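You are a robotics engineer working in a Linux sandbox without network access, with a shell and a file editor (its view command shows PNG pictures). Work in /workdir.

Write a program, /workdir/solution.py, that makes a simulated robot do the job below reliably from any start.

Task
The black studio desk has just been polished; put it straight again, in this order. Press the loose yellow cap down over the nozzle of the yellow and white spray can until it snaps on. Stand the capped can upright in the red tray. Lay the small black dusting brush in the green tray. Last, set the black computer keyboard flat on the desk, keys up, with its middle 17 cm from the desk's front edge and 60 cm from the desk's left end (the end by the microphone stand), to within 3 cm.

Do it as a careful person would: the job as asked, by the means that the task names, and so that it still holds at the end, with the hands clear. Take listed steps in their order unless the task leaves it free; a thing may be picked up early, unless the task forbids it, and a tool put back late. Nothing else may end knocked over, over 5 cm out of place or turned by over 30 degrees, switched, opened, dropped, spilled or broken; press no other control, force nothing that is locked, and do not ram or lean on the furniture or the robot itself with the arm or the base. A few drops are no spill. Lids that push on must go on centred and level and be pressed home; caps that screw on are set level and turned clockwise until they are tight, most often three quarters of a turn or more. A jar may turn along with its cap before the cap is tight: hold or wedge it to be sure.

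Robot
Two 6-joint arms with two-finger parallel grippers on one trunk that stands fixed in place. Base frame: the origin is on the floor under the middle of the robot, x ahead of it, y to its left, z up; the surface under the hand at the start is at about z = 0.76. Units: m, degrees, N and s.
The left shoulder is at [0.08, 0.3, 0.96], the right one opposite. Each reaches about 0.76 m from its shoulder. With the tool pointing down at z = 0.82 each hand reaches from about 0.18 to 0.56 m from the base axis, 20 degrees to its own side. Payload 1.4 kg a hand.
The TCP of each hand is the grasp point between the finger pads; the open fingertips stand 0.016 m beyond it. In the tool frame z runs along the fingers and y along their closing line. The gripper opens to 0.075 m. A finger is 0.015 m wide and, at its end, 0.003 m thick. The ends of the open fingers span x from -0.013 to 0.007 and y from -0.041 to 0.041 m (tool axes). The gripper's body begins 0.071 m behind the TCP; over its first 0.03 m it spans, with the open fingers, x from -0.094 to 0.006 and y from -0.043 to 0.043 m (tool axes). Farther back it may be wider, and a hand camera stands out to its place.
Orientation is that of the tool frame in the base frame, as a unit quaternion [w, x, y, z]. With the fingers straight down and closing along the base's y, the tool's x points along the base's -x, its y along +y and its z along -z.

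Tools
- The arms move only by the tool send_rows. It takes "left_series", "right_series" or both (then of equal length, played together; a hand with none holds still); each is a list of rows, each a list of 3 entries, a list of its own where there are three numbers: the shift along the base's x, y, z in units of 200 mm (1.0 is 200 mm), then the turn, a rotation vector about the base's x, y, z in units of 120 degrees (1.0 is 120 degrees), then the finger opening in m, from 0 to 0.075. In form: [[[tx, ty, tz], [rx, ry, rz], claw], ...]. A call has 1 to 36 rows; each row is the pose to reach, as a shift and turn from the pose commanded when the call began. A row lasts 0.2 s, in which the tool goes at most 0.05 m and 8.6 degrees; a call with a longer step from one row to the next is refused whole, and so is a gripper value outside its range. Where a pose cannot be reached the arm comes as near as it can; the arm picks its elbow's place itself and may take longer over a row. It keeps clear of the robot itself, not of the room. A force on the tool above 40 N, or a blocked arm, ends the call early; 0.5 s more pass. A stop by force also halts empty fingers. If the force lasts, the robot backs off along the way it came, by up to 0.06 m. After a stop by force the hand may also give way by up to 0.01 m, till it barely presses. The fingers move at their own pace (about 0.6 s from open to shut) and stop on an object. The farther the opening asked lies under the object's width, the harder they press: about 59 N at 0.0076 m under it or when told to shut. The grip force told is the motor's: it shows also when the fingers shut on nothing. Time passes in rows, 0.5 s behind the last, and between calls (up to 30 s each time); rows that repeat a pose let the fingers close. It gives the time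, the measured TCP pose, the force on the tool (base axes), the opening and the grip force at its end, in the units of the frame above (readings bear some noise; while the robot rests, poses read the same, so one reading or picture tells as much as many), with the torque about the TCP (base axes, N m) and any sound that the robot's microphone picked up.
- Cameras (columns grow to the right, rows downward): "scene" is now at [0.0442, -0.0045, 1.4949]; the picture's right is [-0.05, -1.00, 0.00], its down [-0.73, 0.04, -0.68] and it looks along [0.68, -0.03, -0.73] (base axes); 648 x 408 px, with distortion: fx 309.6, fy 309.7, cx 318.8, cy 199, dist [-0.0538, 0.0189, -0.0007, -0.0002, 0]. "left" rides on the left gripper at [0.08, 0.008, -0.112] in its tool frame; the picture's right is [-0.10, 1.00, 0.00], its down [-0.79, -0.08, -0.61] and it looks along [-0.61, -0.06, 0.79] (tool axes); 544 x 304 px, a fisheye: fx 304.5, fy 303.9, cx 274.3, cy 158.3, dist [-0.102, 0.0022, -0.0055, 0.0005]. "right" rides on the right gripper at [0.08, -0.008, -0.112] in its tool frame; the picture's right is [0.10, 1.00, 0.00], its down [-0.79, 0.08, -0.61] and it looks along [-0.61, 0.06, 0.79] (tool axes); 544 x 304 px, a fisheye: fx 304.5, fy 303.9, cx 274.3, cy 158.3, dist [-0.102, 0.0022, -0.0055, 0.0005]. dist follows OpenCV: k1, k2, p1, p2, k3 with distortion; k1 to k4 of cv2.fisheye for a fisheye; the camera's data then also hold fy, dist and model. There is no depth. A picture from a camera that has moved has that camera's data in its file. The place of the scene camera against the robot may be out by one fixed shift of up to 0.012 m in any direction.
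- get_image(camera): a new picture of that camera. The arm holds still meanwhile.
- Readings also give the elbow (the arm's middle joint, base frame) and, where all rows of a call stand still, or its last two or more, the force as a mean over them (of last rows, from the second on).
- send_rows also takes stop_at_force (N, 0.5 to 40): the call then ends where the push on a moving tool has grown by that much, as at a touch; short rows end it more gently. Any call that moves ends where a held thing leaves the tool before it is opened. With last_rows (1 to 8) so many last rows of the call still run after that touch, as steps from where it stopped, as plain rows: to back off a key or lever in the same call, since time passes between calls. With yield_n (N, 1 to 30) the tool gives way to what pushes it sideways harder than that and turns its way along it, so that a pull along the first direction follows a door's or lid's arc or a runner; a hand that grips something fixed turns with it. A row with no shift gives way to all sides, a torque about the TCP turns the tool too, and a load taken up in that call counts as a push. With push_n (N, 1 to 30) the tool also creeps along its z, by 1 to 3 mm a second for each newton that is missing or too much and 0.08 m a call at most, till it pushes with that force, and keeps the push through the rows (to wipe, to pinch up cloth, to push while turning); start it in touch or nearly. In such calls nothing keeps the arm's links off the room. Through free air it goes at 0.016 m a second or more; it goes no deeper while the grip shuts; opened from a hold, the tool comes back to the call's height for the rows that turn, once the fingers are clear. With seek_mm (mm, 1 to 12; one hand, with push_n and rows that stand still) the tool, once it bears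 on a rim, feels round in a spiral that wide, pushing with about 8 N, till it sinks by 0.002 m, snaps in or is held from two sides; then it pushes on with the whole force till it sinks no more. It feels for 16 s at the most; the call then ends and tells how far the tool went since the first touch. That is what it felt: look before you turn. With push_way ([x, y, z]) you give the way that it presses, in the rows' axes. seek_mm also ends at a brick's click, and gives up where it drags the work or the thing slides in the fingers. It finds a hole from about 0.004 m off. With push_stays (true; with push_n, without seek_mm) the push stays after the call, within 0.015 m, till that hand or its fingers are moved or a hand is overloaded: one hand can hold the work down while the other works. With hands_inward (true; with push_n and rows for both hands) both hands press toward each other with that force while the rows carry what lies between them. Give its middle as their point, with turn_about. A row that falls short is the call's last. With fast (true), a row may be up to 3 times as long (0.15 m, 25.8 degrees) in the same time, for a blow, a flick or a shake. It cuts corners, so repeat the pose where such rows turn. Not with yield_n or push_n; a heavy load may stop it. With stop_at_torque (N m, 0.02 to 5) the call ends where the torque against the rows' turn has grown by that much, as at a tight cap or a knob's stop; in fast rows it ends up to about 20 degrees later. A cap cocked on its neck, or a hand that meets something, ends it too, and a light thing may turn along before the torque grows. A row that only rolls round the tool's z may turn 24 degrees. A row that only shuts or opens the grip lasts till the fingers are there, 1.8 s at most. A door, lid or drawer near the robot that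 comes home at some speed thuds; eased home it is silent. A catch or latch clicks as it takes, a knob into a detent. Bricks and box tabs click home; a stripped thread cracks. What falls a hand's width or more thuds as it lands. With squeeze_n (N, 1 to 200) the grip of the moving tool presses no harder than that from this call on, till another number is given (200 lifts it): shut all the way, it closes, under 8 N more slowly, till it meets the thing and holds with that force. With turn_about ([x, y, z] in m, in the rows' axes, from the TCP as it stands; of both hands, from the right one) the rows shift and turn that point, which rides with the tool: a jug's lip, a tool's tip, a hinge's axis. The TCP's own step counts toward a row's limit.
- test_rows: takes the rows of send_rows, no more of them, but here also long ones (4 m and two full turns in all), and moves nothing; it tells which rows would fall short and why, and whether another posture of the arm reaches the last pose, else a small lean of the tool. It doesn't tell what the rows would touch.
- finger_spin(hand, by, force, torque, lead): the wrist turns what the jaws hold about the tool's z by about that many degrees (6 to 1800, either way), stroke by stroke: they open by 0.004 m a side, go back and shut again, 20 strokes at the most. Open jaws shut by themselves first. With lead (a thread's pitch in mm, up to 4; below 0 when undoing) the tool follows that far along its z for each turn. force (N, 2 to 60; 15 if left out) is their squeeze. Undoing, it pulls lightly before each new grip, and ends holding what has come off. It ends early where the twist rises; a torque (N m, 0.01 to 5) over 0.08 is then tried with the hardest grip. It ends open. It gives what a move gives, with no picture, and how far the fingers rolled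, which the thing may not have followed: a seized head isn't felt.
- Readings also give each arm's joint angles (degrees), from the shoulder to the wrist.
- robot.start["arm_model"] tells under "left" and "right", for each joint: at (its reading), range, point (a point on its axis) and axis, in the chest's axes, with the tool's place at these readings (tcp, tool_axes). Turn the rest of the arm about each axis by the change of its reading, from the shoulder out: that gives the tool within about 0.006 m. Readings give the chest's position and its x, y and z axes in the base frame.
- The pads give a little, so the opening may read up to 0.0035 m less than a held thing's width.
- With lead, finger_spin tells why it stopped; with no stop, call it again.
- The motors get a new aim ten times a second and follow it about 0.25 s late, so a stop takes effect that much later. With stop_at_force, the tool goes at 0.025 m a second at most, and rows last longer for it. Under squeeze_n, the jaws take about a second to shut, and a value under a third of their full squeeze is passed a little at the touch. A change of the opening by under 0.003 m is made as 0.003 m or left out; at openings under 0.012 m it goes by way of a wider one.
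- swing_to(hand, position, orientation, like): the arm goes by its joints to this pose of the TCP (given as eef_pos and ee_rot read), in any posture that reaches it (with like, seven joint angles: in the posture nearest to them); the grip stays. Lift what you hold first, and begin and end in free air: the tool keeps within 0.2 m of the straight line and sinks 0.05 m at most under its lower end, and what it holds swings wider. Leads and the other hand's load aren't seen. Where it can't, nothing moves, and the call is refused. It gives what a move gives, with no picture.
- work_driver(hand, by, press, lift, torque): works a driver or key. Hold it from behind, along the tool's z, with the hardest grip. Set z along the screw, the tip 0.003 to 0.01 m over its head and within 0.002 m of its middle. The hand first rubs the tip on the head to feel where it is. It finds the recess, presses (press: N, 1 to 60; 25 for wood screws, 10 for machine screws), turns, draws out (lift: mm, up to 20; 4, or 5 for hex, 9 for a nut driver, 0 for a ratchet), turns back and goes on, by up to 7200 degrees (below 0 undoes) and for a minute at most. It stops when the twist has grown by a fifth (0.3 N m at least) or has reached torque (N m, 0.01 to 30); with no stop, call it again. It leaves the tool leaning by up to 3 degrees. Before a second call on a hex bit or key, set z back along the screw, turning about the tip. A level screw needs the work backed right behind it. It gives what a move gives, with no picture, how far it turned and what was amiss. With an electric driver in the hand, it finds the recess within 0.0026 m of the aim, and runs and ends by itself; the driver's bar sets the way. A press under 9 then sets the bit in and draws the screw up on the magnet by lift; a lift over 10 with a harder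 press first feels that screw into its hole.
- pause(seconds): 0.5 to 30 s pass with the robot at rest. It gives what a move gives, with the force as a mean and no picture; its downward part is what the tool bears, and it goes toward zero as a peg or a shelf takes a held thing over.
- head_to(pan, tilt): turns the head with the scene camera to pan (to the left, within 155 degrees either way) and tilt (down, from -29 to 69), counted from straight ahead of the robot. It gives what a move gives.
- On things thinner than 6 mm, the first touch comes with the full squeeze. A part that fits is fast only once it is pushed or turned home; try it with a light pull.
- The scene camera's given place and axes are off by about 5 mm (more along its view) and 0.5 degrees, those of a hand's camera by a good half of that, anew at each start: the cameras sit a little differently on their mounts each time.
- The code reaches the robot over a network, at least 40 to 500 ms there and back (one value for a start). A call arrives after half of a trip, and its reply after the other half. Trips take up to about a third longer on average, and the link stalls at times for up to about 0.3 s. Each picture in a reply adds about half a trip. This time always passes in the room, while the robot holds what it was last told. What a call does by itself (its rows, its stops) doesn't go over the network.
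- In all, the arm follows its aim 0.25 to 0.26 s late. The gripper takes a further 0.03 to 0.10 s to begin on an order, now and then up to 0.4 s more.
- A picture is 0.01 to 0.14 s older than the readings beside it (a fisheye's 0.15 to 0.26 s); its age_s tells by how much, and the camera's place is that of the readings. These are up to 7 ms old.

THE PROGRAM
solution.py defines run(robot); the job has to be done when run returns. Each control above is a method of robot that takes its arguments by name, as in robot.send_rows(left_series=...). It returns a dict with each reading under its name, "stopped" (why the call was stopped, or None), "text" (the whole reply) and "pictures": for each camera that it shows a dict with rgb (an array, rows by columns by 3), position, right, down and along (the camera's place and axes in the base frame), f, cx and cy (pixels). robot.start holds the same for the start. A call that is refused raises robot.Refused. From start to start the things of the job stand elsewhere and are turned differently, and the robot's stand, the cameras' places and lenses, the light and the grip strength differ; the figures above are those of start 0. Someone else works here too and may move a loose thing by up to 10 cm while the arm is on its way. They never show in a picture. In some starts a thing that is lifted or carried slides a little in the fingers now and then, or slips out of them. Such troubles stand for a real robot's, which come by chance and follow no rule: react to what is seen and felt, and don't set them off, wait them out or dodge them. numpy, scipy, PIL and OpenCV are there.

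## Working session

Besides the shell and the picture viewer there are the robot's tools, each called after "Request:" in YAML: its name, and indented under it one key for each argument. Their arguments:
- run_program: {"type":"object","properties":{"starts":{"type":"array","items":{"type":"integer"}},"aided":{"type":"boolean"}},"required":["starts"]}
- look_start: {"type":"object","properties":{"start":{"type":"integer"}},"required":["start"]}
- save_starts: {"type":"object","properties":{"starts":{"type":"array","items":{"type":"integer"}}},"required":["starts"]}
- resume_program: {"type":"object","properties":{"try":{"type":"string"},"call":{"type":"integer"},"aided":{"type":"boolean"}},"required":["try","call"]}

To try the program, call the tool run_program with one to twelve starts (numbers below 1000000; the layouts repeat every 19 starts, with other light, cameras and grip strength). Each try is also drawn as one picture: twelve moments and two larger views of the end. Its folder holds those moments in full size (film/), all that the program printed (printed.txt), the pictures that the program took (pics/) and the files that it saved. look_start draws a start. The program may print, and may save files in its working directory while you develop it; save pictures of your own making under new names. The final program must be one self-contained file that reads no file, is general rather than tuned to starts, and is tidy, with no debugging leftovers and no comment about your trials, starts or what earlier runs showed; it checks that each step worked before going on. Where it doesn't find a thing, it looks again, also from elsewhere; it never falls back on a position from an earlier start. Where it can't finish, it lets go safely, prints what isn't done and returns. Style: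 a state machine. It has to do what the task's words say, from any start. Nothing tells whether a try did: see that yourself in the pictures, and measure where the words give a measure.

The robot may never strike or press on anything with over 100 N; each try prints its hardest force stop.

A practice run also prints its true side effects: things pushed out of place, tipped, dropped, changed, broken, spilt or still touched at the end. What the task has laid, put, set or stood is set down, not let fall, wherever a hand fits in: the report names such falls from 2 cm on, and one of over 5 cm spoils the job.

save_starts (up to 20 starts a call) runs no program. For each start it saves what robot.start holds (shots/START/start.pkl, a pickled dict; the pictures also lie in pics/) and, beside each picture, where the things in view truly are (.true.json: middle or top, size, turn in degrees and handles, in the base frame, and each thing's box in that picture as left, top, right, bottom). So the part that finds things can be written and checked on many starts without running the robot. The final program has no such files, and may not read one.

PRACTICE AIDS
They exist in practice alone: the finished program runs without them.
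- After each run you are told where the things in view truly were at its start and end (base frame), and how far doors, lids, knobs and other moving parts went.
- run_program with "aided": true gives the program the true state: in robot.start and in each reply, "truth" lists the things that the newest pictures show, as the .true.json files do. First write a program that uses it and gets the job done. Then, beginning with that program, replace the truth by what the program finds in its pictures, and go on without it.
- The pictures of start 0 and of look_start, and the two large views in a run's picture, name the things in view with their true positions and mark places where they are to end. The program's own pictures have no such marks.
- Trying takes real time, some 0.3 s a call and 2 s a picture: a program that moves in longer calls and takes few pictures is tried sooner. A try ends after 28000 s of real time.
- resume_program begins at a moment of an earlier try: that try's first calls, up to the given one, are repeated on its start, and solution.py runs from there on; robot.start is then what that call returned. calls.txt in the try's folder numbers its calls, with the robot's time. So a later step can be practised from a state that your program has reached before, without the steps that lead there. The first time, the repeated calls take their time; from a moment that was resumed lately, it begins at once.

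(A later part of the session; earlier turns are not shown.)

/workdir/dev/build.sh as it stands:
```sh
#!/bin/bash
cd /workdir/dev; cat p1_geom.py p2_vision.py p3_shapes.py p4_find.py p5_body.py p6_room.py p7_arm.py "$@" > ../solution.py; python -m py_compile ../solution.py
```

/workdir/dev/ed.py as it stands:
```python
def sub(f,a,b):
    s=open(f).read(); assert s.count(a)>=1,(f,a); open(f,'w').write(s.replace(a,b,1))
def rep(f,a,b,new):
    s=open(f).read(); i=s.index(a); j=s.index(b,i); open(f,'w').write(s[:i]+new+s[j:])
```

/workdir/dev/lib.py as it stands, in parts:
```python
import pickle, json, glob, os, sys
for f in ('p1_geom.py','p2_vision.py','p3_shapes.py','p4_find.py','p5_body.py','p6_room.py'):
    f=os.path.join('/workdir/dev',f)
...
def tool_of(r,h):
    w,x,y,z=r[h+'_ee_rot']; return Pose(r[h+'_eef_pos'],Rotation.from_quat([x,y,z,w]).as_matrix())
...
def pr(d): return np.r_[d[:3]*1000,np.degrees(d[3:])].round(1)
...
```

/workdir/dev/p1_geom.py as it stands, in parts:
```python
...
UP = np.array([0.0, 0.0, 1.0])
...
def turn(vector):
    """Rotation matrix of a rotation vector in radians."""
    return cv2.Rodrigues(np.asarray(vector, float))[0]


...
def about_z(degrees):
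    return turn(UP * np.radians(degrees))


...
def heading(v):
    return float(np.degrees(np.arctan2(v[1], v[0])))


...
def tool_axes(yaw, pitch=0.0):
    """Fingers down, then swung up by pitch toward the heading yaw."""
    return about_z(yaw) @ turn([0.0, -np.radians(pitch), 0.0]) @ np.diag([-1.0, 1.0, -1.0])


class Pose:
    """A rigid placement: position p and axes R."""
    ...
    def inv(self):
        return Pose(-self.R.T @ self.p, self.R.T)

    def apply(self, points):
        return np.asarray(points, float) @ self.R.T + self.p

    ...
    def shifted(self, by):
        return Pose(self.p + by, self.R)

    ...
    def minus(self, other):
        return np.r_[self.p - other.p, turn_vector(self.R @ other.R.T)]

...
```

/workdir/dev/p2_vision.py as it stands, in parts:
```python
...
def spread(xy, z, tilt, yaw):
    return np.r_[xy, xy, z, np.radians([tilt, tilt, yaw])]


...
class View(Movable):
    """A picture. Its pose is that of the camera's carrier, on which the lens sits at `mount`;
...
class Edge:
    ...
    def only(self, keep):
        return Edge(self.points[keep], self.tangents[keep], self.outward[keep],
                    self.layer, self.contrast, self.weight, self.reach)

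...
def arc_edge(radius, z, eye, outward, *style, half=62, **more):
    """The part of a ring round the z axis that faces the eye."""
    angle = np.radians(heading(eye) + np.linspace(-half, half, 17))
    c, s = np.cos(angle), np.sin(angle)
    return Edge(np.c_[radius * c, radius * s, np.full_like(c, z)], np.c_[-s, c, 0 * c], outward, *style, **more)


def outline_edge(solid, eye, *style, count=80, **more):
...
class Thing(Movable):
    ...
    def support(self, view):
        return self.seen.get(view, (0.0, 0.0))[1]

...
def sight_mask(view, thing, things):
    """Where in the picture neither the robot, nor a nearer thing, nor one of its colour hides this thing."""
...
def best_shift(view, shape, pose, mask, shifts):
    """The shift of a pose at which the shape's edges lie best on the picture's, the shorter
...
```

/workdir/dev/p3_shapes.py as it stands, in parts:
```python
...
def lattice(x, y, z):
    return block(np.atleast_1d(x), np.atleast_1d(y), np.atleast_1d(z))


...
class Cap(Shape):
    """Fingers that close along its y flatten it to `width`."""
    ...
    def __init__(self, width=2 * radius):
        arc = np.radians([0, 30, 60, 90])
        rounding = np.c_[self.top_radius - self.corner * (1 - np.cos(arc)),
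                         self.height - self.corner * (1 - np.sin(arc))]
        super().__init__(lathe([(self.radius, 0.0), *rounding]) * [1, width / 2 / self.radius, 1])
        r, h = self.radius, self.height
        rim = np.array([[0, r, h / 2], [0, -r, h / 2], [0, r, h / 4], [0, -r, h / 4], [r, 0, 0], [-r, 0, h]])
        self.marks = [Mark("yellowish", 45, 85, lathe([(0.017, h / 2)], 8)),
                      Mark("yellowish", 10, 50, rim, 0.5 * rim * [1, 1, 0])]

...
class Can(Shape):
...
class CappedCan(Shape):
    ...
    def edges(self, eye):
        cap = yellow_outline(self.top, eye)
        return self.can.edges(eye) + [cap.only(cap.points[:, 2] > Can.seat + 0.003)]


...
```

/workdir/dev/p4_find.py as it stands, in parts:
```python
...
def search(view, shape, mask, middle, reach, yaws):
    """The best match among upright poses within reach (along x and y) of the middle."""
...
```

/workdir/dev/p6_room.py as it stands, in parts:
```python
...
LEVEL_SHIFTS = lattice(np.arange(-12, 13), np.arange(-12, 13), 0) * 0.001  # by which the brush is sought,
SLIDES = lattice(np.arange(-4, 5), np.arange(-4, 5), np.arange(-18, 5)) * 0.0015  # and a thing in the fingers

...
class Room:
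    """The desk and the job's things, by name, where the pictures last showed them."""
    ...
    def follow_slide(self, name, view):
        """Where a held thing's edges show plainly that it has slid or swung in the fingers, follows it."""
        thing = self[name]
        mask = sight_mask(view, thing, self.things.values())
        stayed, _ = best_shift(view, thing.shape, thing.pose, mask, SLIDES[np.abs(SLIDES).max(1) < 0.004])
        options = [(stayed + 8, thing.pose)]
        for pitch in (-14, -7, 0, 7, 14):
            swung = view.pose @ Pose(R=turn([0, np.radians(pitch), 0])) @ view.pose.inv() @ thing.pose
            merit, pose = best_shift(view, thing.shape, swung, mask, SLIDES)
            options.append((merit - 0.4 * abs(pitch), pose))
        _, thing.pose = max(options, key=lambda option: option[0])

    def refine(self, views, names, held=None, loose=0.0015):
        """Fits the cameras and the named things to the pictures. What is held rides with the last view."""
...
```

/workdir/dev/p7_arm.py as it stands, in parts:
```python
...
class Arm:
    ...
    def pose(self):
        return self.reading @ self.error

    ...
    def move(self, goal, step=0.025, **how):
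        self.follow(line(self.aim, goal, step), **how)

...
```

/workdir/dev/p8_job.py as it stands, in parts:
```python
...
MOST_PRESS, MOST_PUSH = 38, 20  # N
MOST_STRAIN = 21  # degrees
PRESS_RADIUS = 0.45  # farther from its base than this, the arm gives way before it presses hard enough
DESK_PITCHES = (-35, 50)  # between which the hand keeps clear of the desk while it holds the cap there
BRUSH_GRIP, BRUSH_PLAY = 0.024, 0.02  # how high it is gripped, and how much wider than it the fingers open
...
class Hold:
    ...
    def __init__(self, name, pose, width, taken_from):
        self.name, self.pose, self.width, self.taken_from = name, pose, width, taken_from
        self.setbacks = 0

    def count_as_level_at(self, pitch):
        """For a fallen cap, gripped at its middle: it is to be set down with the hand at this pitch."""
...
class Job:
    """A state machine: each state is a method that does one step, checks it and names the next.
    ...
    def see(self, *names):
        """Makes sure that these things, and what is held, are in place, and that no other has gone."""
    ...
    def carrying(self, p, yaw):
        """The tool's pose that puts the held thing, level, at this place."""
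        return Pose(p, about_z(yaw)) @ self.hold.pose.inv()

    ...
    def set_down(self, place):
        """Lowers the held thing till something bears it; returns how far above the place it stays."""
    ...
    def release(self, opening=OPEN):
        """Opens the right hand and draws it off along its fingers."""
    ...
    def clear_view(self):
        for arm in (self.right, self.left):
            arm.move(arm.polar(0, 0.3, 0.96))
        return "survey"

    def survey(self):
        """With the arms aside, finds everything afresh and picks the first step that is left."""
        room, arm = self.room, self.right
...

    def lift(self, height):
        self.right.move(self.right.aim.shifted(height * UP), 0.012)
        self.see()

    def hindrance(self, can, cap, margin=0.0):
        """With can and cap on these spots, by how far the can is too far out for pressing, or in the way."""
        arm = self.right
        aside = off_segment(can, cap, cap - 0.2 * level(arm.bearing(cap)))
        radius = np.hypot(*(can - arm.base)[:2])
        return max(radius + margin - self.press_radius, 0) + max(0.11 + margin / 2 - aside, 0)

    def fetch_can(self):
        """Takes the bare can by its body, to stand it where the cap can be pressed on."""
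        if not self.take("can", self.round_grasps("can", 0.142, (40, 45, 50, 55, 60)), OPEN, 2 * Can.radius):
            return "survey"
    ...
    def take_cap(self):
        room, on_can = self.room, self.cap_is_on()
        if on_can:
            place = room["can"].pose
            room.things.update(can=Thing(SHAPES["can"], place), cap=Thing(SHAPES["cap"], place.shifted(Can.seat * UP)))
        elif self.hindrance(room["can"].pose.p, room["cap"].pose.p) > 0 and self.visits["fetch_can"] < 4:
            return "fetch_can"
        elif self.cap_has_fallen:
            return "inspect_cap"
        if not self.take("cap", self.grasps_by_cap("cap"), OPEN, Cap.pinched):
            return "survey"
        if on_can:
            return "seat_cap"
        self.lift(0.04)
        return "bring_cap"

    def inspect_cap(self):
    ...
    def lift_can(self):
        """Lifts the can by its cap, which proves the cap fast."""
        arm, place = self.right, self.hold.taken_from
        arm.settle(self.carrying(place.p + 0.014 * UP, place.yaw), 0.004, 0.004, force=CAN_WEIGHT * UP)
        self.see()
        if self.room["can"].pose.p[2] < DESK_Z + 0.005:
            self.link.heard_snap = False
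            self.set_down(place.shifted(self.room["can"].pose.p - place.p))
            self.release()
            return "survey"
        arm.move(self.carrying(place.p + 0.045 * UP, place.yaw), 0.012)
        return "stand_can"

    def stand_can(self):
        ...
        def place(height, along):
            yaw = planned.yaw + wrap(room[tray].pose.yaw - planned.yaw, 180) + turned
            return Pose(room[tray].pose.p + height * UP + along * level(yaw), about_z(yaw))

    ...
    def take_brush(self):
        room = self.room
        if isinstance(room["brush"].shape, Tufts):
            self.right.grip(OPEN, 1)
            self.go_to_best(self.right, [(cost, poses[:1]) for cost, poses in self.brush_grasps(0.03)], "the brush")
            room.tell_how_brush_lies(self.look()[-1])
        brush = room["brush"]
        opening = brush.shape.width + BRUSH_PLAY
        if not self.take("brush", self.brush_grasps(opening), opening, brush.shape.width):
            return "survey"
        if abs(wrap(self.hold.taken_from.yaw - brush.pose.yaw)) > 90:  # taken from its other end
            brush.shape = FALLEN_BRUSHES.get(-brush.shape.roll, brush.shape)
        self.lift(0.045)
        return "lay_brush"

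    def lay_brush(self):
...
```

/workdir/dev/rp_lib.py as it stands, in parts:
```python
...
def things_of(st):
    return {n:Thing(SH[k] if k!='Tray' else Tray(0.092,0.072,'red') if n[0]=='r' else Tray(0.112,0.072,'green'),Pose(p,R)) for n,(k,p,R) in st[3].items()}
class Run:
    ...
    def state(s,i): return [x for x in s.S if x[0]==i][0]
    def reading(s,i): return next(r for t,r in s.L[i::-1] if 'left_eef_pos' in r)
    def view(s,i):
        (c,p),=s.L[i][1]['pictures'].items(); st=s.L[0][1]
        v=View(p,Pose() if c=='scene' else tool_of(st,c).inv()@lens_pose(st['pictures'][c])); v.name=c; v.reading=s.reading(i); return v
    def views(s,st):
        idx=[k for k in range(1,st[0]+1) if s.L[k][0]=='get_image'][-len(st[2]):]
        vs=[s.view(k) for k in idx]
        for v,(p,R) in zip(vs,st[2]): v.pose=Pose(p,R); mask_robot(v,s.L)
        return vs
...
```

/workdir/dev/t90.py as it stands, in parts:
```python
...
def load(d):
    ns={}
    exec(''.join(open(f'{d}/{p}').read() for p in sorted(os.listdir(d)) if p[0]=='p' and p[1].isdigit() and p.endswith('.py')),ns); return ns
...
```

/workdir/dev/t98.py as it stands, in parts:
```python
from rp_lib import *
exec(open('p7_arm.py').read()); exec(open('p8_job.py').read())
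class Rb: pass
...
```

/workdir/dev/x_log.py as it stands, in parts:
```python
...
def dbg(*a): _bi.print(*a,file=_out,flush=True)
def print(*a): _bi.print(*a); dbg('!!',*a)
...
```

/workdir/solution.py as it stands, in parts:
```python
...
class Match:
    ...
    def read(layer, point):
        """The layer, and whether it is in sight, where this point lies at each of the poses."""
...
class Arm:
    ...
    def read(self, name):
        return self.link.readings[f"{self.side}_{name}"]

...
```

View /workdir/pics/a.png

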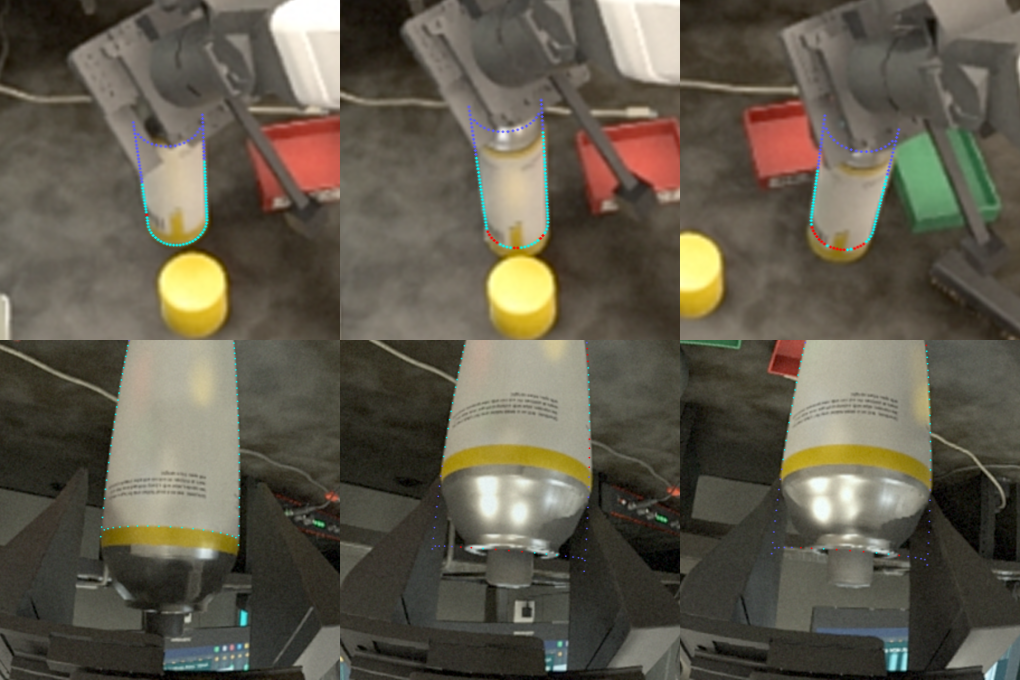

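```bash
cd /workdir/dev && cat > t107.py <<'E'
from rp_lib import *
R=Run('046_start90')
st0=R.state(26); T0=things_of(st0); h0=R.views(st0)[1]
tool=tool_of(R.reading(27),'right')@h0.told.inv()@h0.pose
inhand=tool.inv()@Pose(T0['can'].pose.p,about_z(heading(np.cross(tool.R[:,1],UP))))
print('in hand at grip',inhand.p, 'tool pitch',np.degrees(np.arccos(-tool.R[2,2])))
for i in (30,34,48):
    st=R.state(i); T=things_of(st); sc,h=R.views(st)
    can=T['can']; can.pose=h.pose@inhand
    mask=sight_mask(h,can,T.values())
    stayed,_=best_shift(h,can.shape,can.pose,mask,SLIDES[np.abs(SLIDES).max(1)<0.004]); print(i,'stayed',round(stayed,1))
    big=lattice(np.arange(-8,9),np.arange(-8,9),np.arange(-16,3))*0.0025
    for pitch in (-14,-7,0,7,14):
        swung=h.pose@Pose(R=turn([0,np.radians(pitch),0]))@h.pose.inv()@can.pose
        m,p=best_shift(h,can.shape,swung,mask,SLIDES); m2,p2=best_shift(h,can.shape,swung,mask,big)
        print('  ',pitch,round(m,1),((p.p-swung.p)*1000).round(1),round(m2,1),((p2.p-swung.p)*1000).round(1),p2.p.round(3))
E
python t107.py
```

```text
in hand at grip [ 0.0923 -0.0021  0.1085] tool pitch 40.490762325504974
30 stayed 52.7
   -14 55.4 [ -4.5  -4.5 -16.5] 60.3 [-12.5  -7.5 -12.5] [ 0.502 -0.038  0.772]
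   -7 57.6 [ -4.5  -3.  -21. ] 63.2 [-15.   -7.5 -15. ] [ 0.485 -0.046  0.767]
   0 61.7 [ -6.  -3. -24.] 72.9 [-12.5  -7.5 -20. ] [ 0.472 -0.055  0.761]
   7 66.0 [-6. -3.  6.] 71.1 [-10.  -5. -25.] [ 0.46  -0.061  0.758]
   14 60.3 [-1.5  0.   3. ] 58.0 [0.  0.  2.5] [ 0.455 -0.065  0.788]
34 stayed 54.2
   -14 53.6 [ -4.5  -4.5 -16.5] 55.0 [-15.   -5.  -12.5] [ 0.454 -0.182  0.775]
   -7 57.1 [ -4.5  -3.  -21. ] 63.9 [-12.5  -5.  -17.5] [ 0.44  -0.187  0.766]
   0 61.3 [ -6.  -3. -24.] 69.0 [-15.  -5. -20.] [ 0.421 -0.193  0.762]
   7 62.2 [ -6.  -3. -27.] 61.4 [-7.5 -2.5 -2.5] [ 0.412 -0.195  0.78 ]
   14 58.3 [-1.5  0.   3. ] 57.0 [-2.5  0.   2.5] [ 0.401 -0.198  0.787]
48 stayed 53.5
   -14 49.5 [  0.   -4.5 -19.5] 48.7 [ -5.   -5.  -17.5] [ 0.446 -0.206  0.774]
   -7 55.2 [  1.5  -3.  -24. ] 58.7 [-20.  -5. -15.] [ 0.414 -0.21   0.773]
   0 57.4 [ -4.5  -3.  -25.5] 67.6 [-17.5  -5.  -20. ] [ 0.4   -0.214  0.766]
   7 54.5 [0.  6.  4.5] 62.7 [-20.   -5.  -22.5] [ 0.38  -0.219  0.765]
   14 53.3 [-6.  -1.5  3. ] 59.8 [-10.   -2.5   2.5] [ 0.374 -0.22   0.792]
```

```bash
cd /workdir/dev && cat > t108.py <<'E'
import glob,re,numpy as np
for f in sorted(glob.glob('/workdir/runs/0[234]*/log.txt')):
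    if f.split('/')[-2]<'023': continue
    prev=None; st=''
    for l in open(f):
        if l.startswith('=='):
            st=l.split()[1]
            if st in('take_cap','take_brush','fetch_can','lift_can','take_can','turn_cap'): prev=None
        m=re.search(r'inhand \[(.*?)\]',l)
        if m:
            v=np.array(m.group(1).split(),float)
            if prev is not None and np.linalg.norm(v-prev)>4: print(f.split('/')[-2],st,l.split()[1],prev,'->',v)
            prev=v
        if 'left the tool' in l and '**' in l or 'slipped' in l: print(f.split('/')[-2],st,l.strip()[:80])
E
python t108.py; grep -h "fetch_can" -A12 ../runs/046_*/log.txt | grep inhand | sed 's/.*can \[/[/; s/cap.*inhand//' | head -30
```

```text
023_start21 seat_cap 77 [13.6 -2.6 24.7] -> [14.6 -2.6 29.4]
023_start21 lay_brush 163 [12.5 -2.2 26.6] -> [ 9.5  0.4 30.4]
023_start29 lay_brush 139 [ 9.9  1.3 25.4] -> [ 8.4  1.9 29.5]
023_start32 lay_brush 151 [12.  -0.5 17.3] -> [10.5 -4.6 16.6]
023_start35 press_cap 99 [10.5  0.1 25.8] -> [13.6  0.2 33.5]
023_start37 press_cap 93 [12.2  0.9 23.6] -> [14.8  1.  31.1]
027_start34 press_cap 97 [12.6  0.8 27.2] -> [15.3  0.6 34.6]
027_start44 press_cap 95 [13.8 -0.3 24.9] -> [16.9 -0.4 32.1]
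027_start48 lay_brush 143 [10.   0.3 24.4] -> [ 9.   0.3 28.5]
033_start55 take_brush ** 148 stopped in row 5 (right hand): the held thing left the tool; the commande
033_start61 press_cap 96 [13.4 -0.8 23.9] -> [16.5 -0.8 30.2]
033_start61 lay_brush 170 [ 0.8 -1.9 24.7] -> [ 2.2  1.8 25.3]
033_start62 lay_brush 157 [ 5.6 -1.  21.3] -> [ 3.2 -4.1 29.4]
033_start63 press_cap 99 [11.1  2.4 24.6] -> [14.1  2.3 31.5]
033_start64 lay_brush 146 [14.7 -0.7 23.3] -> [18.1  2.7 24.2]
033_start66 lay_brush 180 [-4.4 -0.9 30.7] -> [-3.9  3.3 33.8]
034_start57 bring_cap 78 [19.2  2.5 22.6] -> [20.9  2.2 26.4]
034_start64 lay_brush 310 [15.8 -0.2 24.5] -> [24.8  0.  22.4]
034_start64 lay_brush 324 [24.2 -0.3 20.9] -> [27.7  0.1 14.4]
034_start64 lay_brush 331 [27.7  0.1 14.4] -> [30.7  0.3  9.9]
034_start70 bring_cap 126 [23.2  3.5 20.3] -> [31.6  2.4  9.5]
034_start70 seat_cap 143 [31.5  2.5  8.1] -> [36.1  2.7  4.1]
034_start70 seat_cap 154 [36.9  2.6  4.2] -> [41.2  2.6 -0.4]
034_start70 seat_cap 164 [42.4  2.4 -0.7] -> [46.3  2.6 -6.1]
034_start70 bring_cap 184 [47.   2.6 -6.1] -> [ 50.3   2.7 -12. ]
034_start70 seat_cap 195 [ 50.8   2.7 -11.9] -> [ 46.9   2.1 -26.2]
034_start76 take_brush ** 155 stopped in row 5 (right hand): the held thing left the tool; the commande
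035_start70 put_down ** 33 stopped in row 4 (right hand): the held thing left the tool; the commanded
036_start3 lay_brush 47 [12.3 -1.  19.8] -> [12.7 -1.2 25.6]
037_start14 lay_brush 47 [ 7.5 -1.1 22.7] -> [ 7.2 -1.5 30. ]
037_start2 lay_brush 48 [10.  -2.2 22.9] -> [10.1 -2.3 29.7]
039_start80 press_cap 101 [ 8.4  0.5 26.8] -> [10.4  0.5 35.1]
039_start84 bring_cap ** 75 stopped in row 6 (right hand): the held thing left the tool; the commanded
039_start84 bring_cap 117 [ 6.8 -0.5 30.5] -> [ 7.4 -1.5 26. ]
039_start84 bring_cap 120 [ 7.4 -1.5 26. ] -> [ 9.1 -1.4 21.2]
039_start87 put_down 34 [ 91.9   2.2 110. ] -> [ 95.3   3.2 114.6]
039_start87 press_cap 102 [16.4  2.8 26.9] -> [19.9  2.8 34.5]
045_start16 take_cap !! bring_cap: the cap has slipped out
045_start16 press_cap 215 [10.8 -2.4 28.1] -> [13.4 -2.4 35.5]
045_start22 take_cap !! bring_cap: the cap has slipped out
045_start31 take_cap !! bring_cap: the cap has slipped out
045_start8 take_cap !! bring_cap: the cap has slipped out
045_start8 press_cap 180 [13.3 -0.5 26.4] -> [15.8 -0.5 34.5]
046_start84 press_cap 106 [10.7  0.9 28.9] -> [12.9  0.9 37. ]
046_start84 lay_brush 156 [ 4.   0.2 24.2] -> [ 4.3  0.  29.2]
046_start90 put_down 48 [97.7  0.3 91. ] -> [104.2  -0.6  86.1]
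046_start90 put_down ** 60 stopped in row 14 (right hand): the held thing left the tool; the commande
046_start98 lay_brush 153 [10.6 -2.2 20.3] -> [11.1 -2.  27.8]
[455 -67 774] 1.0/1.0 tilt 3.0  [ 93.7  -1.3 109.1]
[ 396 -175  793] 1.0/1.0 tilt 0.3  [ 94.5  -1.3 108.7]
[500 -44 772] 1.0/1.0 tilt 3.1  [ 92.    0.3 109.4]
[ 412 -224  794] 1.0/1.0 tilt 0.2  [ 92.6   0.3 109. ]
[468 -54 790] 0.9/0.9 tilt 4.5  [100.5   0.6  89.8]
[ 421 -190  791] 0.8/0.9 tilt 1.3  [97.7  0.3 91. ]
[473 -66 770] 1.0/1.0 tilt 3.0  [ 95.3  -1.8 107. ]
[ 387 -191  794] 1.0/1.0 tilt 0.9  [ 95.8  -1.8 106.8]
[455   1 777] 1.0/1.0 tilt 1.8  [ 85.3  -1.3 109.7]
[520 -12 766] 1.0/1.0 tilt 3.0  [ 92.8  -2.4 108. ]
[540 -66 773] 1.0/1.0 tilt 2.9  [ 95.8  -0.3 107.4]
[ 358 -322  796] 1.0/1.0 tilt 0.2  [ 96.9  -0.4 106.9]
[536 -26 774] 1.0/1.0 tilt 2.7  [ 96.1   1.6 106.5]
[ 366 -234  794] 1.0/1.0 tilt 0.9  [ 97.5   2.1 106.5]
[ 472 -137  776] 1.0/1.0 tilt 2.3  [ 92.9  -0.6 107.7]
[ 438 -237  795] 1.0/1.0 tilt 0.1  [ 93.3  -0.6 107.4]
[ 408 -179  776] 1.0/1.0 tilt 1.9  [ 92.7  -0.3 108.5]
[ 424 -228  794] 1.0/1.0 tilt 0.5  [ 92.7  -0.5 108.4]
[530 -62 771] 1.0/1.0 tilt 3.5  [ 94.2  -0.4 105.6]
[ 435 -211  798] 1.0/1.0 tilt 0.3  [ 95.1  -0.4 105.1]
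[ 464 -125  770] 1.0/1.0 tilt 2.8  [ 90.4   1.3 107.8]
```

```bash
cd /workdir/dev && cat > t109.py <<'E'
# collect looks with a held thing
from rp_lib import *
import re
out=[]
for d in sorted(glob.glob('/workdir/runs/0[34]*/state.pkl')):
    run=d.split('/')[-2]
    if run[:3] not in ('035','037','038','039','045','046'): continue
    R=Run.__new__(Run); R.d='/workdir/runs/'+run; R.L=pickle.load(open(R.d+'/log.pkl','rb')); R.S=pickle.load(open(d,'rb'))
    stn=''; prev=None; last=None
    for l in open(R.d+'/log.txt'):
        if l.startswith('=='):
            stn=l.split()[1]
        if not l.startswith('   L '): continue
        i=int(l.split()[1]); st=R.state(i)
        if 'inhand' in l and stn not in('seat_cap','press_cap'):
            name={'can':'can','cap':'cap','bru':'brush'}[re.search(r' (\w\w\w)[?!]? \[[^\]]*\] [\d./]+ tilt',l).group(1)]
            if st[3][name][0]!='FallenCap':
                v=R.views(st)[1]
                v.rgb=v.rgb.astype(np.uint8); v.free=v.free.astype(np.uint8); v.layers={}
                dct=dict(v.__dict__,mount=(v.mount.p,v.mount.R),told=None,prior=None,pose=(v.pose.p,v.pose.R),reading=None)
                out.append((run,i,stn,name,dct,st))
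pickle.dump(out,open('held_looks.pkl','wb')); print(collections.Counter((o[2],o[3]) for o in out))
E
time python t109.py
cat > e_tmp.py <<'E'
from ed import *
sub('p6_room.py','''SLIDES = lattice(np.arange(-4, 5), np.arange(-4, 5), np.arange(-18, 5)) * 0.0015  # and a thing in the fingers''',
'''SLIDES = lattice(np.arange(-22, 23), (-1, 0, 1), np.arange(-22, 23)) * 0.0015  # and a held thing, in the tool's axes''')
sub('p6_room.py','''        stayed, _ = best_shift(view, thing.shape, thing.pose, mask, SLIDES[np.abs(SLIDES).max(1) < 0.004])
''','''        slides = SLIDES[np.linalg.norm(SLIDES, axis=1) < 0.034] @ view.pose.R.T
        stayed, _ = best_shift(view, thing.shape, thing.pose, mask, slides[np.linalg.norm(slides, axis=1) < 0.005])
''')
sub('p6_room.py','''swung, mask, SLIDES)''','''swung, mask, slides[slides[:, 2] < 0.007])''')
E
cp p6_room.py /tmp/p6_old.py; python e_tmp.py
cat > t110.py <<'E'
from rp_lib import *
import time
D=pickle.load(open('held_looks.pkl','rb'))
def mk(o):
    v=View.__new__(View); v.__dict__.update(o[4]); v.pose=Pose(*v.pose); v.mount=Pose(*v.mount); v.rgb=v.rgb.astype(np.float32); v.free=v.free.astype(np.float32); v.layers={}
    room=Room(); room.things=things_of(o[5])
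    if o[3]=='cap': room['cap'].shape=Cap(Cap.pinched)
    return v,room
if __name__=='__main__':
  t=time.time(); n=0
  for o in D:
    v,room=mk(o); p0=room[o[3]].pose
    room.follow_slide(o[3],v); d=room[o[3]].pose.minus(p0); n+=1
    if np.linalg.norm(d)>0: print(o[0],o[1],o[2],o[3],pr(d))
  print(n,(time.time()-t)/n)
E
time python t110.py
```

```text
Counter({('lay_brush', 'brush'): 86, ('stand_can', 'can'): 68, ('bring_cap', 'cap'): 67, ('take_brush', 'brush'): 47, ('take_cap', 'cap'): 38, ('fetch_can', 'can'): 35, ('put_down', 'can'): 35, ('lift_can', 'can'): 32})
045_start16 191 bring_cap cap [ 2.2  0.3 -0.5  1.  -6.9 -0.1]
045_start8 149 take_cap cap [ 1.3  1.8 -0.7  5.7 -4.1 -0. ]
408 0.24871657642663694
real	0m11.915s
user	0m8.458s
sys	0m2.898s

real	1m42.042s
user	1m28.629s
sys	0m22.307s
```

```bash
cd /workdir/dev && cat > t111.py <<'E'
from t110 import *
rng=np.random.default_rng(0); res=collections.defaultdict(list)
kinds=sys.argv[1:] 
for o in D[::2]:
    if o[0]=='046_start90' and o[1]<60: continue
    v,room=mk(o); th=room[o[3]]; kind=type(th.shape).__name__
    if kinds and kind not in kinds: continue
    p0=th.pose
    while True:
        s=v.pose.R@np.array([rng.uniform(-.03,.03),0,rng.uniform(-.03,.03)])
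        if 0.006<np.linalg.norm(s)<(0.028 if 'Can' in kind else 0.015) and s[2]<-0.5*np.linalg.norm(s): break
    th.pose=p0.shifted(-s)
    room.follow_slide(o[3],v); v.prior=v.pose; v.spread=spread(0.004,0.003,1.2,1.2)
    room.refine([v],[o[3]],o[3])
    e=np.linalg.norm((v.pose.inv()@th.pose).p-(Pose(*o[4]['pose']).inv()@p0).p)
    res[kind].append(e<0.004)
    if e>=0.004: print(o[0],o[1],kind,'slide',(s*1000).round(),'err',round(e*1000,1),'sup',round(th.support(v),2))
print({k:(sum(x),len(x)) for k,x in res.items()})
E
time python t111.py
```

```text
035_start64 31 Can slide [  3.   1. -15.] err 10.2 sup 0.91
037_start14 47 UprightBrush slide [ 3. -0. -6.] err 4.3 sup 0.95
039_start84 102 Cap slide [ -1.  -2. -13.] err 30.7 sup 1.0
039_start84 117 Cap slide [ 3.  2. -7.] err 11.5 sup 0.47
045_start16 32 Can slide [ -8.  -6. -23.] err 20.9 sup 0.76
046_start84 31 Can slide [  0.   0. -26.] err 28.6 sup 0.88
046_start89 77 Cap slide [  4.   1. -12.] err 9.9 sup 0.87
046_start98 34 Can slide [  5.   1. -24.] err 24.4 sup 0.75
{'Can': (np.int64(29), 33), 'Cap': (np.int64(52), 55), 'CappedCan': (np.int64(48), 48), 'UprightBrush': (np.int64(62), 63), 'Brush': (np.int64(3), 3)}
real	0m50.770s
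user	0m44.675s
sys	0m10.250s
```

```bash
cd /workdir/dev && cat > t112.py <<'E'
from t110 import *
def make(var):
    def edges(self, eye):
        outline = outline_edge(self.body, eye, "pale", 10, count=120)
        e=[outline.only(outline.points[:, 2] < self.shoulder - 0.002)]
        near=np.linalg.norm(eye-self.band*UP)<0.3
        w=arc_edge(self.radius, self.band, eye, UP, "white", 20, weight=2.0)
        lo=arc_edge(self.radius, self.band, eye, -UP, "yellowish", 20, weight=2.0)
        hi=arc_edge(self.radius, self.shoulder, eye, UP, "yellowish", 20, weight=1.0)
        return e+({'w':[w],'lo':[lo],'w+lo':[w,lo],'lo+hi':[lo,hi]}[var] if near else [w])
    return edges
for var in ('w','lo','lo+hi'):
    Can.edges=make(var); rng=np.random.default_rng(0); ok=[]; bias=[]
    for o in D:
        if o[5][3][o[3]][0]!='Can': continue
        v,room=mk(o); th=room[o[3]]; p0=th.pose
        bad=o[0]=='046_start90' and o[1]<60
        while True:
            s=v.pose.R@np.array([rng.uniform(-.03,.03),0,rng.uniform(-.03,.03)])
            if 0.006<np.linalg.norm(s)<0.028 and s[2]<-0.5*np.linalg.norm(s): break
        th.pose=p0.shifted(-s) if not bad else v.pose@Pose([0.0923,-0.001,0.1085],tool_axes(0,40.5).T)
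        room.follow_slide(o[3],v); v.prior=v.pose; v.spread=spread(0.004,0.003,1.2,1.2)
        room.refine([v],[o[3]],o[3])
        if bad: print('   90:',o[1],(v.pose.inv()@th.pose).p,th.pose.p,round(th.support(v),2)); continue
        top=lambda h,p:(h.inv()@p).apply(0.15*UP)
        d=top(v.pose,th.pose)-top(Pose(*o[4]['pose']),p0); e=np.linalg.norm(d); ok.append(e<0.004)
        if e<0.004: bias.append(np.r_[d*1000,th.support(v)])
        else: print('  ',o[0],o[1],(s*1000).round(),(d*1000).round(),round(th.support(v),2))
    print(var,sum(ok),len(ok),np.mean(bias,0).round(2),np.std(bias,0).round(2))
E
time python t112.py
```

```text
   035_start64 31 [  3.   1. -15.] [-7.  0. -8.] 0.91
   045_start16 36 [ -9.  -3. -23.] [ -7.  -0. -12.] 0.78
   045_start16 106 [  4.  -0. -22.] [-6. -0. -8.] 0.83
   045_start8 35 [  6.   2. -27.] [-19.   0. -21.] 0.78
   90: 30 [0.1135 0.0001 0.1167] [ 0.4741 -0.0509  0.7613] 1.0
   90: 34 [ 0.1141 -0.      0.1164] [ 0.4257 -0.1894  0.761 ] 0.96
   90: 48 [ 0.1221 -0.0003  0.1091] [ 0.3958 -0.213   0.7661] 1.0
   046_start92 32 [  2.   2. -24.] [-15.  -0. -19.] 0.78
   046_start93 36 [  1.   0. -13.] [-6.  0. -7.] 0.83
   046_start94 31 [-2. -1. -9.] [-7. -0. -8.] 0.87
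w 60 67 [ 0.07 -0.02 -0.35  0.99] [0.08 0.03 0.27 0.01]
   045_start16 36 [ -9.  -3. -23.] [-11.  -0. -16.] 0.76
   045_start16 106 [  4.  -0. -22.] [-15.  -0. -17.] 0.78
   045_start8 35 [  6.   2. -27.] [-18.  -0. -20.] 0.76
   90: 30 [0.1134 0.0001 0.1168] [ 0.4742 -0.0508  0.7614] 1.0
   90: 34 [0.1142 0.     0.1164] [ 0.4256 -0.1894  0.7611] 0.96
   90: 48 [ 0.122  -0.0003  0.1091] [ 0.3957 -0.213   0.7662] 1.0
   046_start92 32 [  2.   2. -24.] [-15.  -0. -19.] 0.78
lo 63 67 [ 0.07 -0.01 -0.41  0.99] [0.08 0.04 0.27 0.01]
   045_start16 106 [  4.  -0. -22.] [-15.  -0. -17.] 0.78
   045_start8 35 [  6.   2. -27.] [-18.  -0. -20.] 0.76
   90: 30 [0.1132 0.0001 0.117 ] [ 0.4745 -0.0507  0.7614] 1.0
   90: 34 [0.1134 0.     0.1168] [ 0.4264 -0.1891  0.7612] 1.0
   90: 48 [ 0.1216 -0.0002  0.1094] [ 0.3963 -0.2128  0.7662] 1.0
   046_start92 32 [  2.   2. -24.] [-15.  -0. -19.] 0.78
lo+hi 64 67 [ 0.03  0.01 -0.3   0.99] [0.1  0.05 0.33 0.01]
real	0m52.808s
user	0m45.888s
sys	0m11.322s
```

```bash
cd /workdir/dev && cat > e_tmp.py <<'E'
from ed import *
sub('p3_shapes.py','''    def edges(self, eye):
        outline = outline_edge(self.body, eye, "pale", 10, count=120)
        return [outline.only(outline.points[:, 2] < self.shoulder - 0.002),
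                arc_edge(self.radius, self.band, eye, UP, "white", 20, weight=2.0)]
''','''    def edges(self, eye, bare=True):
        """Its flanks and the yellow band, which from near by is told from its shiny top by colour."""
        outline = outline_edge(self.body, eye, "pale", 10, count=120)
        band = [(self.band, eye, UP, "white")]
        if bare and np.linalg.norm(eye - self.band * UP) < 0.2:
            band = [(self.band, eye, -UP, "yellowish"), (self.shoulder, eye, UP, "yellowish")]
        return ([outline.only(outline.points[:, 2] < self.shoulder - 0.002)]
                + [arc_edge(self.radius, *arc, 20, weight=2.0) for arc in band])
''')
sub('p3_shapes.py','''self.can.edges(eye) + [cap''','''self.can.edges(eye, bare=False) + [cap''')
E
python e_tmp.py; sed -i 's/^for var in .*/for var in ("new",):/; s/Can.edges=make(var); //' t112.py; python t112.py
```

```text
   90: 30 [0.1129 0.0001 0.1171] [ 0.4747 -0.0505  0.7614] 1.0
   90: 34 [0.1133 0.     0.1169] [ 0.4266 -0.1891  0.7612] 0.98
   90: 48 [ 0.1209 -0.0002  0.1099] [ 0.3971 -0.2125  0.7663] 1.0
new 67 67 [-0.02  0.06 -0.05  0.99] [0.14 0.09 0.51 0.01]
```

```bash
cd /workdir/dev && cat > e_tmp.py <<'E'
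from ed import *
f='p8_job.py'
sub(f,'''        self.setbacks = 0

''','''        self.pose_at_first, self.setbacks = pose, 0

    @property
    def slide(self):
        """How far the fingers have moved on the thing."""
        return np.linalg.norm(self.pose.inv().p - self.pose_at_first.inv().p)

''')
sub(f,'''MOST_STRAIN = 21  # degrees
''','''MOST_STRAIN = 21  # degrees
MOST_SLIDE = 0.012  # of a thing in the fingers, before it is taken anew
''')
sub(f,'''    def lift(self, height):
        self.right.move(self.right.aim.shifted(height * UP), 0.012)
        self.see()
''','''    def lift(self, height):
        """Lifts the held thing. Returns False if it has slid so far that it was set down again."""
        self.right.move(self.right.aim.shifted(height * UP), 0.012)
        self.see()
        if self.hold.slide > MOST_SLIDE:
            self.set_back()
        return self.hold is not None

    def set_back(self):
        """Sets what has just been lifted straight down, and lets go of it."""
        now = self.room[self.held].pose
        self.set_down(Pose([*now.p[:2], self.hold.taken_from.p[2]], about_z(now.yaw)))
        self.release()
''')
sub(f,'''            return "survey"
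        self.lift(0.025)
        return "put_down"
''','''            return "survey"
        return "put_down" if self.lift(0.025) else "survey"
''')
sub(f,'''        self.lift(0.04)
        return "bring_cap"
''','''        return "bring_cap" if self.lift(0.04) else "survey"
''')
sub(f,'''        """Lifts the can by its cap, which proves the cap fast."""''','''        """Lifts the can by its cap, which proves the cap fast. If it stays behind again and again, it is not."""''')
sub(f,'''            self.link.heard_snap = False
            self.set_down(place.shifted(self.room["can"].pose.p - place.p))
            self.release()
            return "survey"
        arm.move(self.carrying(place.p + 0.045 * UP, place.yaw), 0.012)
        return "stand_can"
''','''            self.link.heard_snap = self.visits["lift_can"] < 3
            self.set_back()
            return "survey"
        return "stand_can" if self.lift(0.031) else "survey"
''')
sub(f,'''        self.lift(0.045)
        return "lay_brush"
''','''        return "lay_brush" if self.lift(0.045) else "survey"
''')
E
python e_tmp.py; cat p1_geom.py | sed -n 1,110p
```

```text
"""Puts the studio desk straight: caps the spray can, stands it in the red tray, lays the brush in
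the green tray, and pushes the keyboard to its place.

Things are found by searching the pictures for their shapes, and measured by fitting the shapes'
edges. The same fit corrects the cameras, and with them the right hand's true pose. The right hand
does the fine work by sight; the left one pushes the keyboard. `Job` is the state machine.
Units are metres, degrees and newtons unless said otherwise.
"""
import collections
import contextlib
import functools
import itertools

import cv2
import numpy as np
from scipy.spatial.transform import Rotation

DESK_Z = 0.76
UP = np.array([0.0, 0.0, 1.0])


# ---------------------------------------------------------------- geometry

def unit(v):
    v = np.asarray(v, float)
    return v / (np.linalg.norm(v, axis=-1, keepdims=True) + 1e-12)


def turn(vector):
    """Rotation matrix of a rotation vector in radians."""
    return cv2.Rodrigues(np.asarray(vector, float))[0]


def turn_vector(matrix):
    return Rotation.from_matrix(matrix).as_rotvec()


def about_z(degrees):
    return turn(UP * np.radians(degrees))


def turn_onto(a, b):
    """Shortest rotation that takes direction a to direction b."""
    a, b = unit(a), unit(b)
    axis = np.cross(a, b)
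    return turn(unit(axis) * np.arctan2(np.linalg.norm(axis), a @ b))


def wrap(degrees, period=360.0):
    return (degrees + period / 2) % period - period / 2


def heading(v):
    return float(np.degrees(np.arctan2(v[1], v[0])))


def off_segment(points, a, b):
    """How near the points come to the straight piece from a to b."""
    share = np.clip((np.atleast_2d(points) - a) @ (b - a) / ((b - a) @ (b - a)), 0, 1)
    return float(np.linalg.norm(points - a - share[:, None] * (b - a), axis=1).min())


def level(degrees):
    """Horizontal unit vector with this heading."""
    return about_z(degrees)[:, 0]


def tool_axes(yaw, pitch=0.0):
    """Fingers down, then swung up by pitch toward the heading yaw."""
    return about_z(yaw) @ turn([0.0, -np.radians(pitch), 0.0]) @ np.diag([-1.0, 1.0, -1.0])


class Pose:
    """A rigid placement: position p and axes R."""

    def __init__(self, p=(0, 0, 0), R=None):
        self.p = np.array(p, float)
        self.R = np.eye(3) if R is None else np.array(R, float)

    def __matmul__(self, other):
        return Pose(self.p + self.R @ other.p, self.R @ other.R)

    def inv(self):
        return Pose(-self.R.T @ self.p, self.R.T)

    def apply(self, points):
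        return np.asarray(points, float) @ self.R.T + self.p

    def local(self, points):
        return (np.asarray(points, float) - self.p) @ self.R

    def shifted(self, by):
        return Pose(self.p + by, self.R)

    def nudged(self, delta):
        """Shifted by delta[:3] and turned by delta[3:] about its own origin, in base axes."""
        return Pose(self.p + delta[:3], turn(delta[3:]) @ self.R)

    def minus(self, other):
        return np.r_[self.p - other.p, turn_vector(self.R @ other.R.T)]

    @property
    def yaw(self):
        return heading(self.R[:, 0])

    @property
    def tilt(self):
        return float(np.degrees(np.arccos(np.clip(self.R[2, 2], -1, 1))))
```

```bash
cd /workdir/dev && cat >> x_dbg.py <<'E'
_lift=Job.lift
def _lf(self,height):
    h=self.hold; r=_lift(self,height); dbg('   slide %.1f'%(h.slide*1000),h.name,r); return r
Job.lift=_lf
E
cat > x_slide.py <<'E'
_lift2=Job.lift
SEEN=set()
def _lf2(self,height):
    global MOST_SLIDE
    MOST_SLIDE=0.012 if height in SEEN else -1
    SEEN.add(height)
    return _lift2(self,height)
Job.lift=_lf2
E
./build.sh p8_job.py x_log.py x_dbg.py x_slide.py && awk 'length>120{print FILENAME": "FNR}' p*.py; (cd /tmp && python -c "exec(open('/workdir/solution.py').read()); print('ok')")
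```

```text
ok
```

Request:
run_program:
  starts: [90,87]

```text
start 90: the program ran to its end; ended at 697 s after 429 calls; force stops 0; side effects: none; picture: runs/047_start90/film.png
truly, at the start (base frame, m): furniture polish can middle [0.493, -0.048, 0.857], turned 85.0 degrees; reject tray top [0.53, -0.18, 0.763], turned -90.0 degrees; dusting brush middle [0.339, -0.297, 0.777], turned 37.0 degrees; tested tray top [0.48, -0.3, 0.763], turned 0.0 degrees; computer keyboard middle [0.368, 0.332, 0.768], turned -91.0 degrees; studio desk middle [0.71, -0.572, 0.384], turned -90.0 degrees; equals key middle [0.395, 0.308, 0.784], slid to -0.0 (shut 0.0, open 0.004); backspace key middle [0.395, 0.28, 0.784], slid to -0.0 (shut 0.0, open 0.004); close bracket key middle [0.376, 0.299, 0.784], slid to -0.0 (shut 0.0, open 0.004); f eleven key middle [0.419, 0.289, 0.784], slid to -0.0 (shut 0.0, open 0.004); f ten key middle [0.42, 0.308, 0.784], slid to -0.0 (shut 0.0, open 0.004); open bracket key middle [0.376, 0.318, 0.784], slid to -0.0 (shut 0.0, open 0.004); minus key middle [0.395, 0.327, 0.784], slid to -0.0 (shut 0.0, open 0.004); backslash key middle [0.376, 0.276, 0.784], slid to -0.0 (shut 0.0, open 0.004); f twelve key middle [0.419, 0.271, 0.784], slid to -0.0 (shut 0.0, open 0.004); f nine key middle [0.42, 0.327, 0.784], slid to -0.0 (shut 0.0, open 0.004)
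truly, at the end (base frame, m): furniture polish can middle [0.529, -0.185, 0.86], turned 86.0 degrees; reject tray top [0.53, -0.18, 0.763], turned -90.0 degrees; dusting brush middle [0.48, -0.302, 0.78], turned -2.0 degrees; tested tray top [0.48, -0.3, 0.763], turned 0.0 degrees; computer keyboard middle [0.467, 0.257, 0.768], turned -89.0 degrees; studio desk middle [0.71, -0.572, 0.384], turned -90.0 degrees; microfiber cloth middle [0.418, -0.502, 0.763], its own corners [[0.308, -0.409, 0.763], [0.324, -0.606, 0.763], [0.521, -0.591, 0.766], [0.506, -0.395, 0.763]], 100% lying open; metronome weight middle [0.56, -0.575, 0.902], slid to 0.04 (shut 0.0, open 0.075); metronome rod middle [0.56, -0.575, 0.877], turned to 0.0 degrees (shut 0.0, open 22.0); tested tray middle [0.48, -0.3, 0.772], turned 0.0 degrees; lid middle [0.529, -0.185, 0.953], turned -96.0 degrees; metronome middle [0.599, -0.575, 0.86], turned -90.0 degrees; wireless mouse middle [0.62, -0.35, 0.779], turned -90.0 degrees; metronome winding key middle [0.61, -0.646, 0.79], turned to 0.0 degrees (shut 0.0, open 360.0); reject tray middle [0.53, -0.18, 0.772], turned -90.0 degrees; control key middle [0.416, 0.455, 0.784], slid to -0.0 (shut 0.0, open 0.004)
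truly, parts that move: equals key slides from 0 (shut) to 4 (open) mm: -0 at the start, -0 to -0 on the way, -0 at the end; backspace key slides from 0 (shut) to 4 (open) mm: -0 at the start, -0 to -0 on the way, -0 at the end; close bracket key slides from 0 (shut) to 4 (open) mm: -0 at the start, -0 to -0 on the way, -0 at the end; f eleven key slides from 0 (shut) to 4 (open) mm: -0 at the start, -0 to -0 on the way, -0 at the end; f ten key slides from 0 (shut) to 4 (open) mm: -0 at the start, -0 to -0 on the way, -0 at the end; open bracket key slides from 0 (shut) to 4 (open) mm: -0 at the start, -0 to -0 on the way, -0 at the end; minus key slides from 0 (shut) to 4 (open) mm: -0 at the start, -0 to -0 on the way, -0 at the end; backslash key slides from 0 (shut) to 4 (open) mm: -0 at the start, -0 to -0 on the way, -0 at the end
put_down: no clear way to a free spot
The desk is put straight.

start 87: the program ran to its end; ended at 595 s after 458 calls; force stops 0; side effects: none; picture: runs/047_start87/film.png
truly, at the start (base frame, m): furniture polish can middle [0.492, -0.075, 0.857], turned -122.0 degrees; reject tray top [0.53, -0.23, 0.763], turned -90.0 degrees; dusting brush middle [0.379, -0.218, 0.777], turned 117.0 degrees; tested tray top [0.48, -0.35, 0.763], turned 0.0 degrees; computer keyboard middle [0.392, 0.298, 0.768], turned -91.0 degrees; studio desk middle [0.71, -0.622, 0.384], turned -90.0 degrees; p key middle [0.401, 0.303, 0.784], slid to -0.0 (shut 0.0, open 0.004); semicolon key middle [0.382, 0.298, 0.784], slid to -0.0 (shut 0.0, open 0.004); o key middle [0.401, 0.321, 0.784], slid to -0.0 (shut 0.0, open 0.004); l key middle [0.382, 0.317, 0.784], slid to -0.0 (shut 0.0, open 0.004); open bracket key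 middle [0.4, 0.284, 0.784], slid to -0.0 (shut 0.0, open 0.004); zero key middle [0.419, 0.312, 0.784], slid to -0.0 (shut 0.0, open 0.004); minus key middle [0.419, 0.293, 0.784], slid to -0.0 (shut 0.0, open 0.004); quote key middle [0.382, 0.279, 0.784], slid to -0.0 (shut 0.0, open 0.004); period key middle [0.363, 0.308, 0.784], slid to -0.0 (shut 0.0, open 0.004); k key middle [0.382, 0.336, 0.784], slid to -0.0 (shut 0.0, open 0.004)
truly, at the end (base frame, m): furniture polish can middle [0.535, -0.232, 0.86], turned -130.0 degrees; reject tray top [0.53, -0.23, 0.763], turned -90.0 degrees; dusting brush middle [0.48, -0.35, 0.78], turned -179.0 degrees; tested tray top [0.48, -0.351, 0.763], turned 0.0 degrees; computer keyboard middle [0.473, 0.206, 0.768], turned -89.0 degrees; studio desk middle [0.71, -0.622, 0.384], turned -90.0 degrees; microfiber cloth middle [0.418, -0.552, 0.763], its own corners [[0.308, -0.459, 0.763], [0.324, -0.656, 0.763], [0.521, -0.641, 0.766], [0.506, -0.445, 0.763]], 100% lying open; tested tray middle [0.48, -0.351, 0.772], turned 0.0 degrees; lid middle [0.535, -0.232, 0.953], turned -92.0 degrees; metronome rod middle [0.56, -0.625, 0.877], turned to 0.0 degrees (shut 0.0, open 22.0); metronome middle [0.599, -0.625, 0.86], turned -90.0 degrees; wireless mouse middle [0.62, -0.4, 0.779], turned -90.0 degrees; reject tray middle [0.53, -0.23, 0.772], turned -90.0 degrees; charging plug middle [0.599, -0.253, 0.763], turned -100.0 degrees
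truly, parts that move: p key slides from 0 (shut) to 4 (open) mm: -0 at the start, -0 to -0 on the way, -0 at the end; semicolon key slides from 0 (shut) to 4 (open) mm: -0 at the start, -0 to -0 on the way, -0 at the end; o key slides from 0 (shut) to 4 (open) mm: -0 at the start, -0 to -0 on the way, -0 at the end; l key slides from 0 (shut) to 4 (open) mm: -0 at the start, -0 to -0 on the way, -0 at the end; open bracket key slides from 0 (shut) to 4 (open) mm: -0 at the start, -0 to -0 on the way, -0 at the end; zero key slides from 0 (shut) to 4 (open) mm: -0 at the start, -0 to -0 on the way, -0 at the end; minus key slides from 0 (shut) to 4 (open) mm: -0 at the start, -0 to -0 on the way, -0 at the end; quote key slides from 0 (shut) to 4 (open) mm: -0 at the start, -0 to -0 on the way, -0 at the end
lay_brush: the right arm was hindered: stopped in row 7 (right hand): the held thing left the tool; the commanded pose is now the measured one
take_brush: no clear way to the brush
take_brush: no clear way to the brush
The desk is put straight.
```

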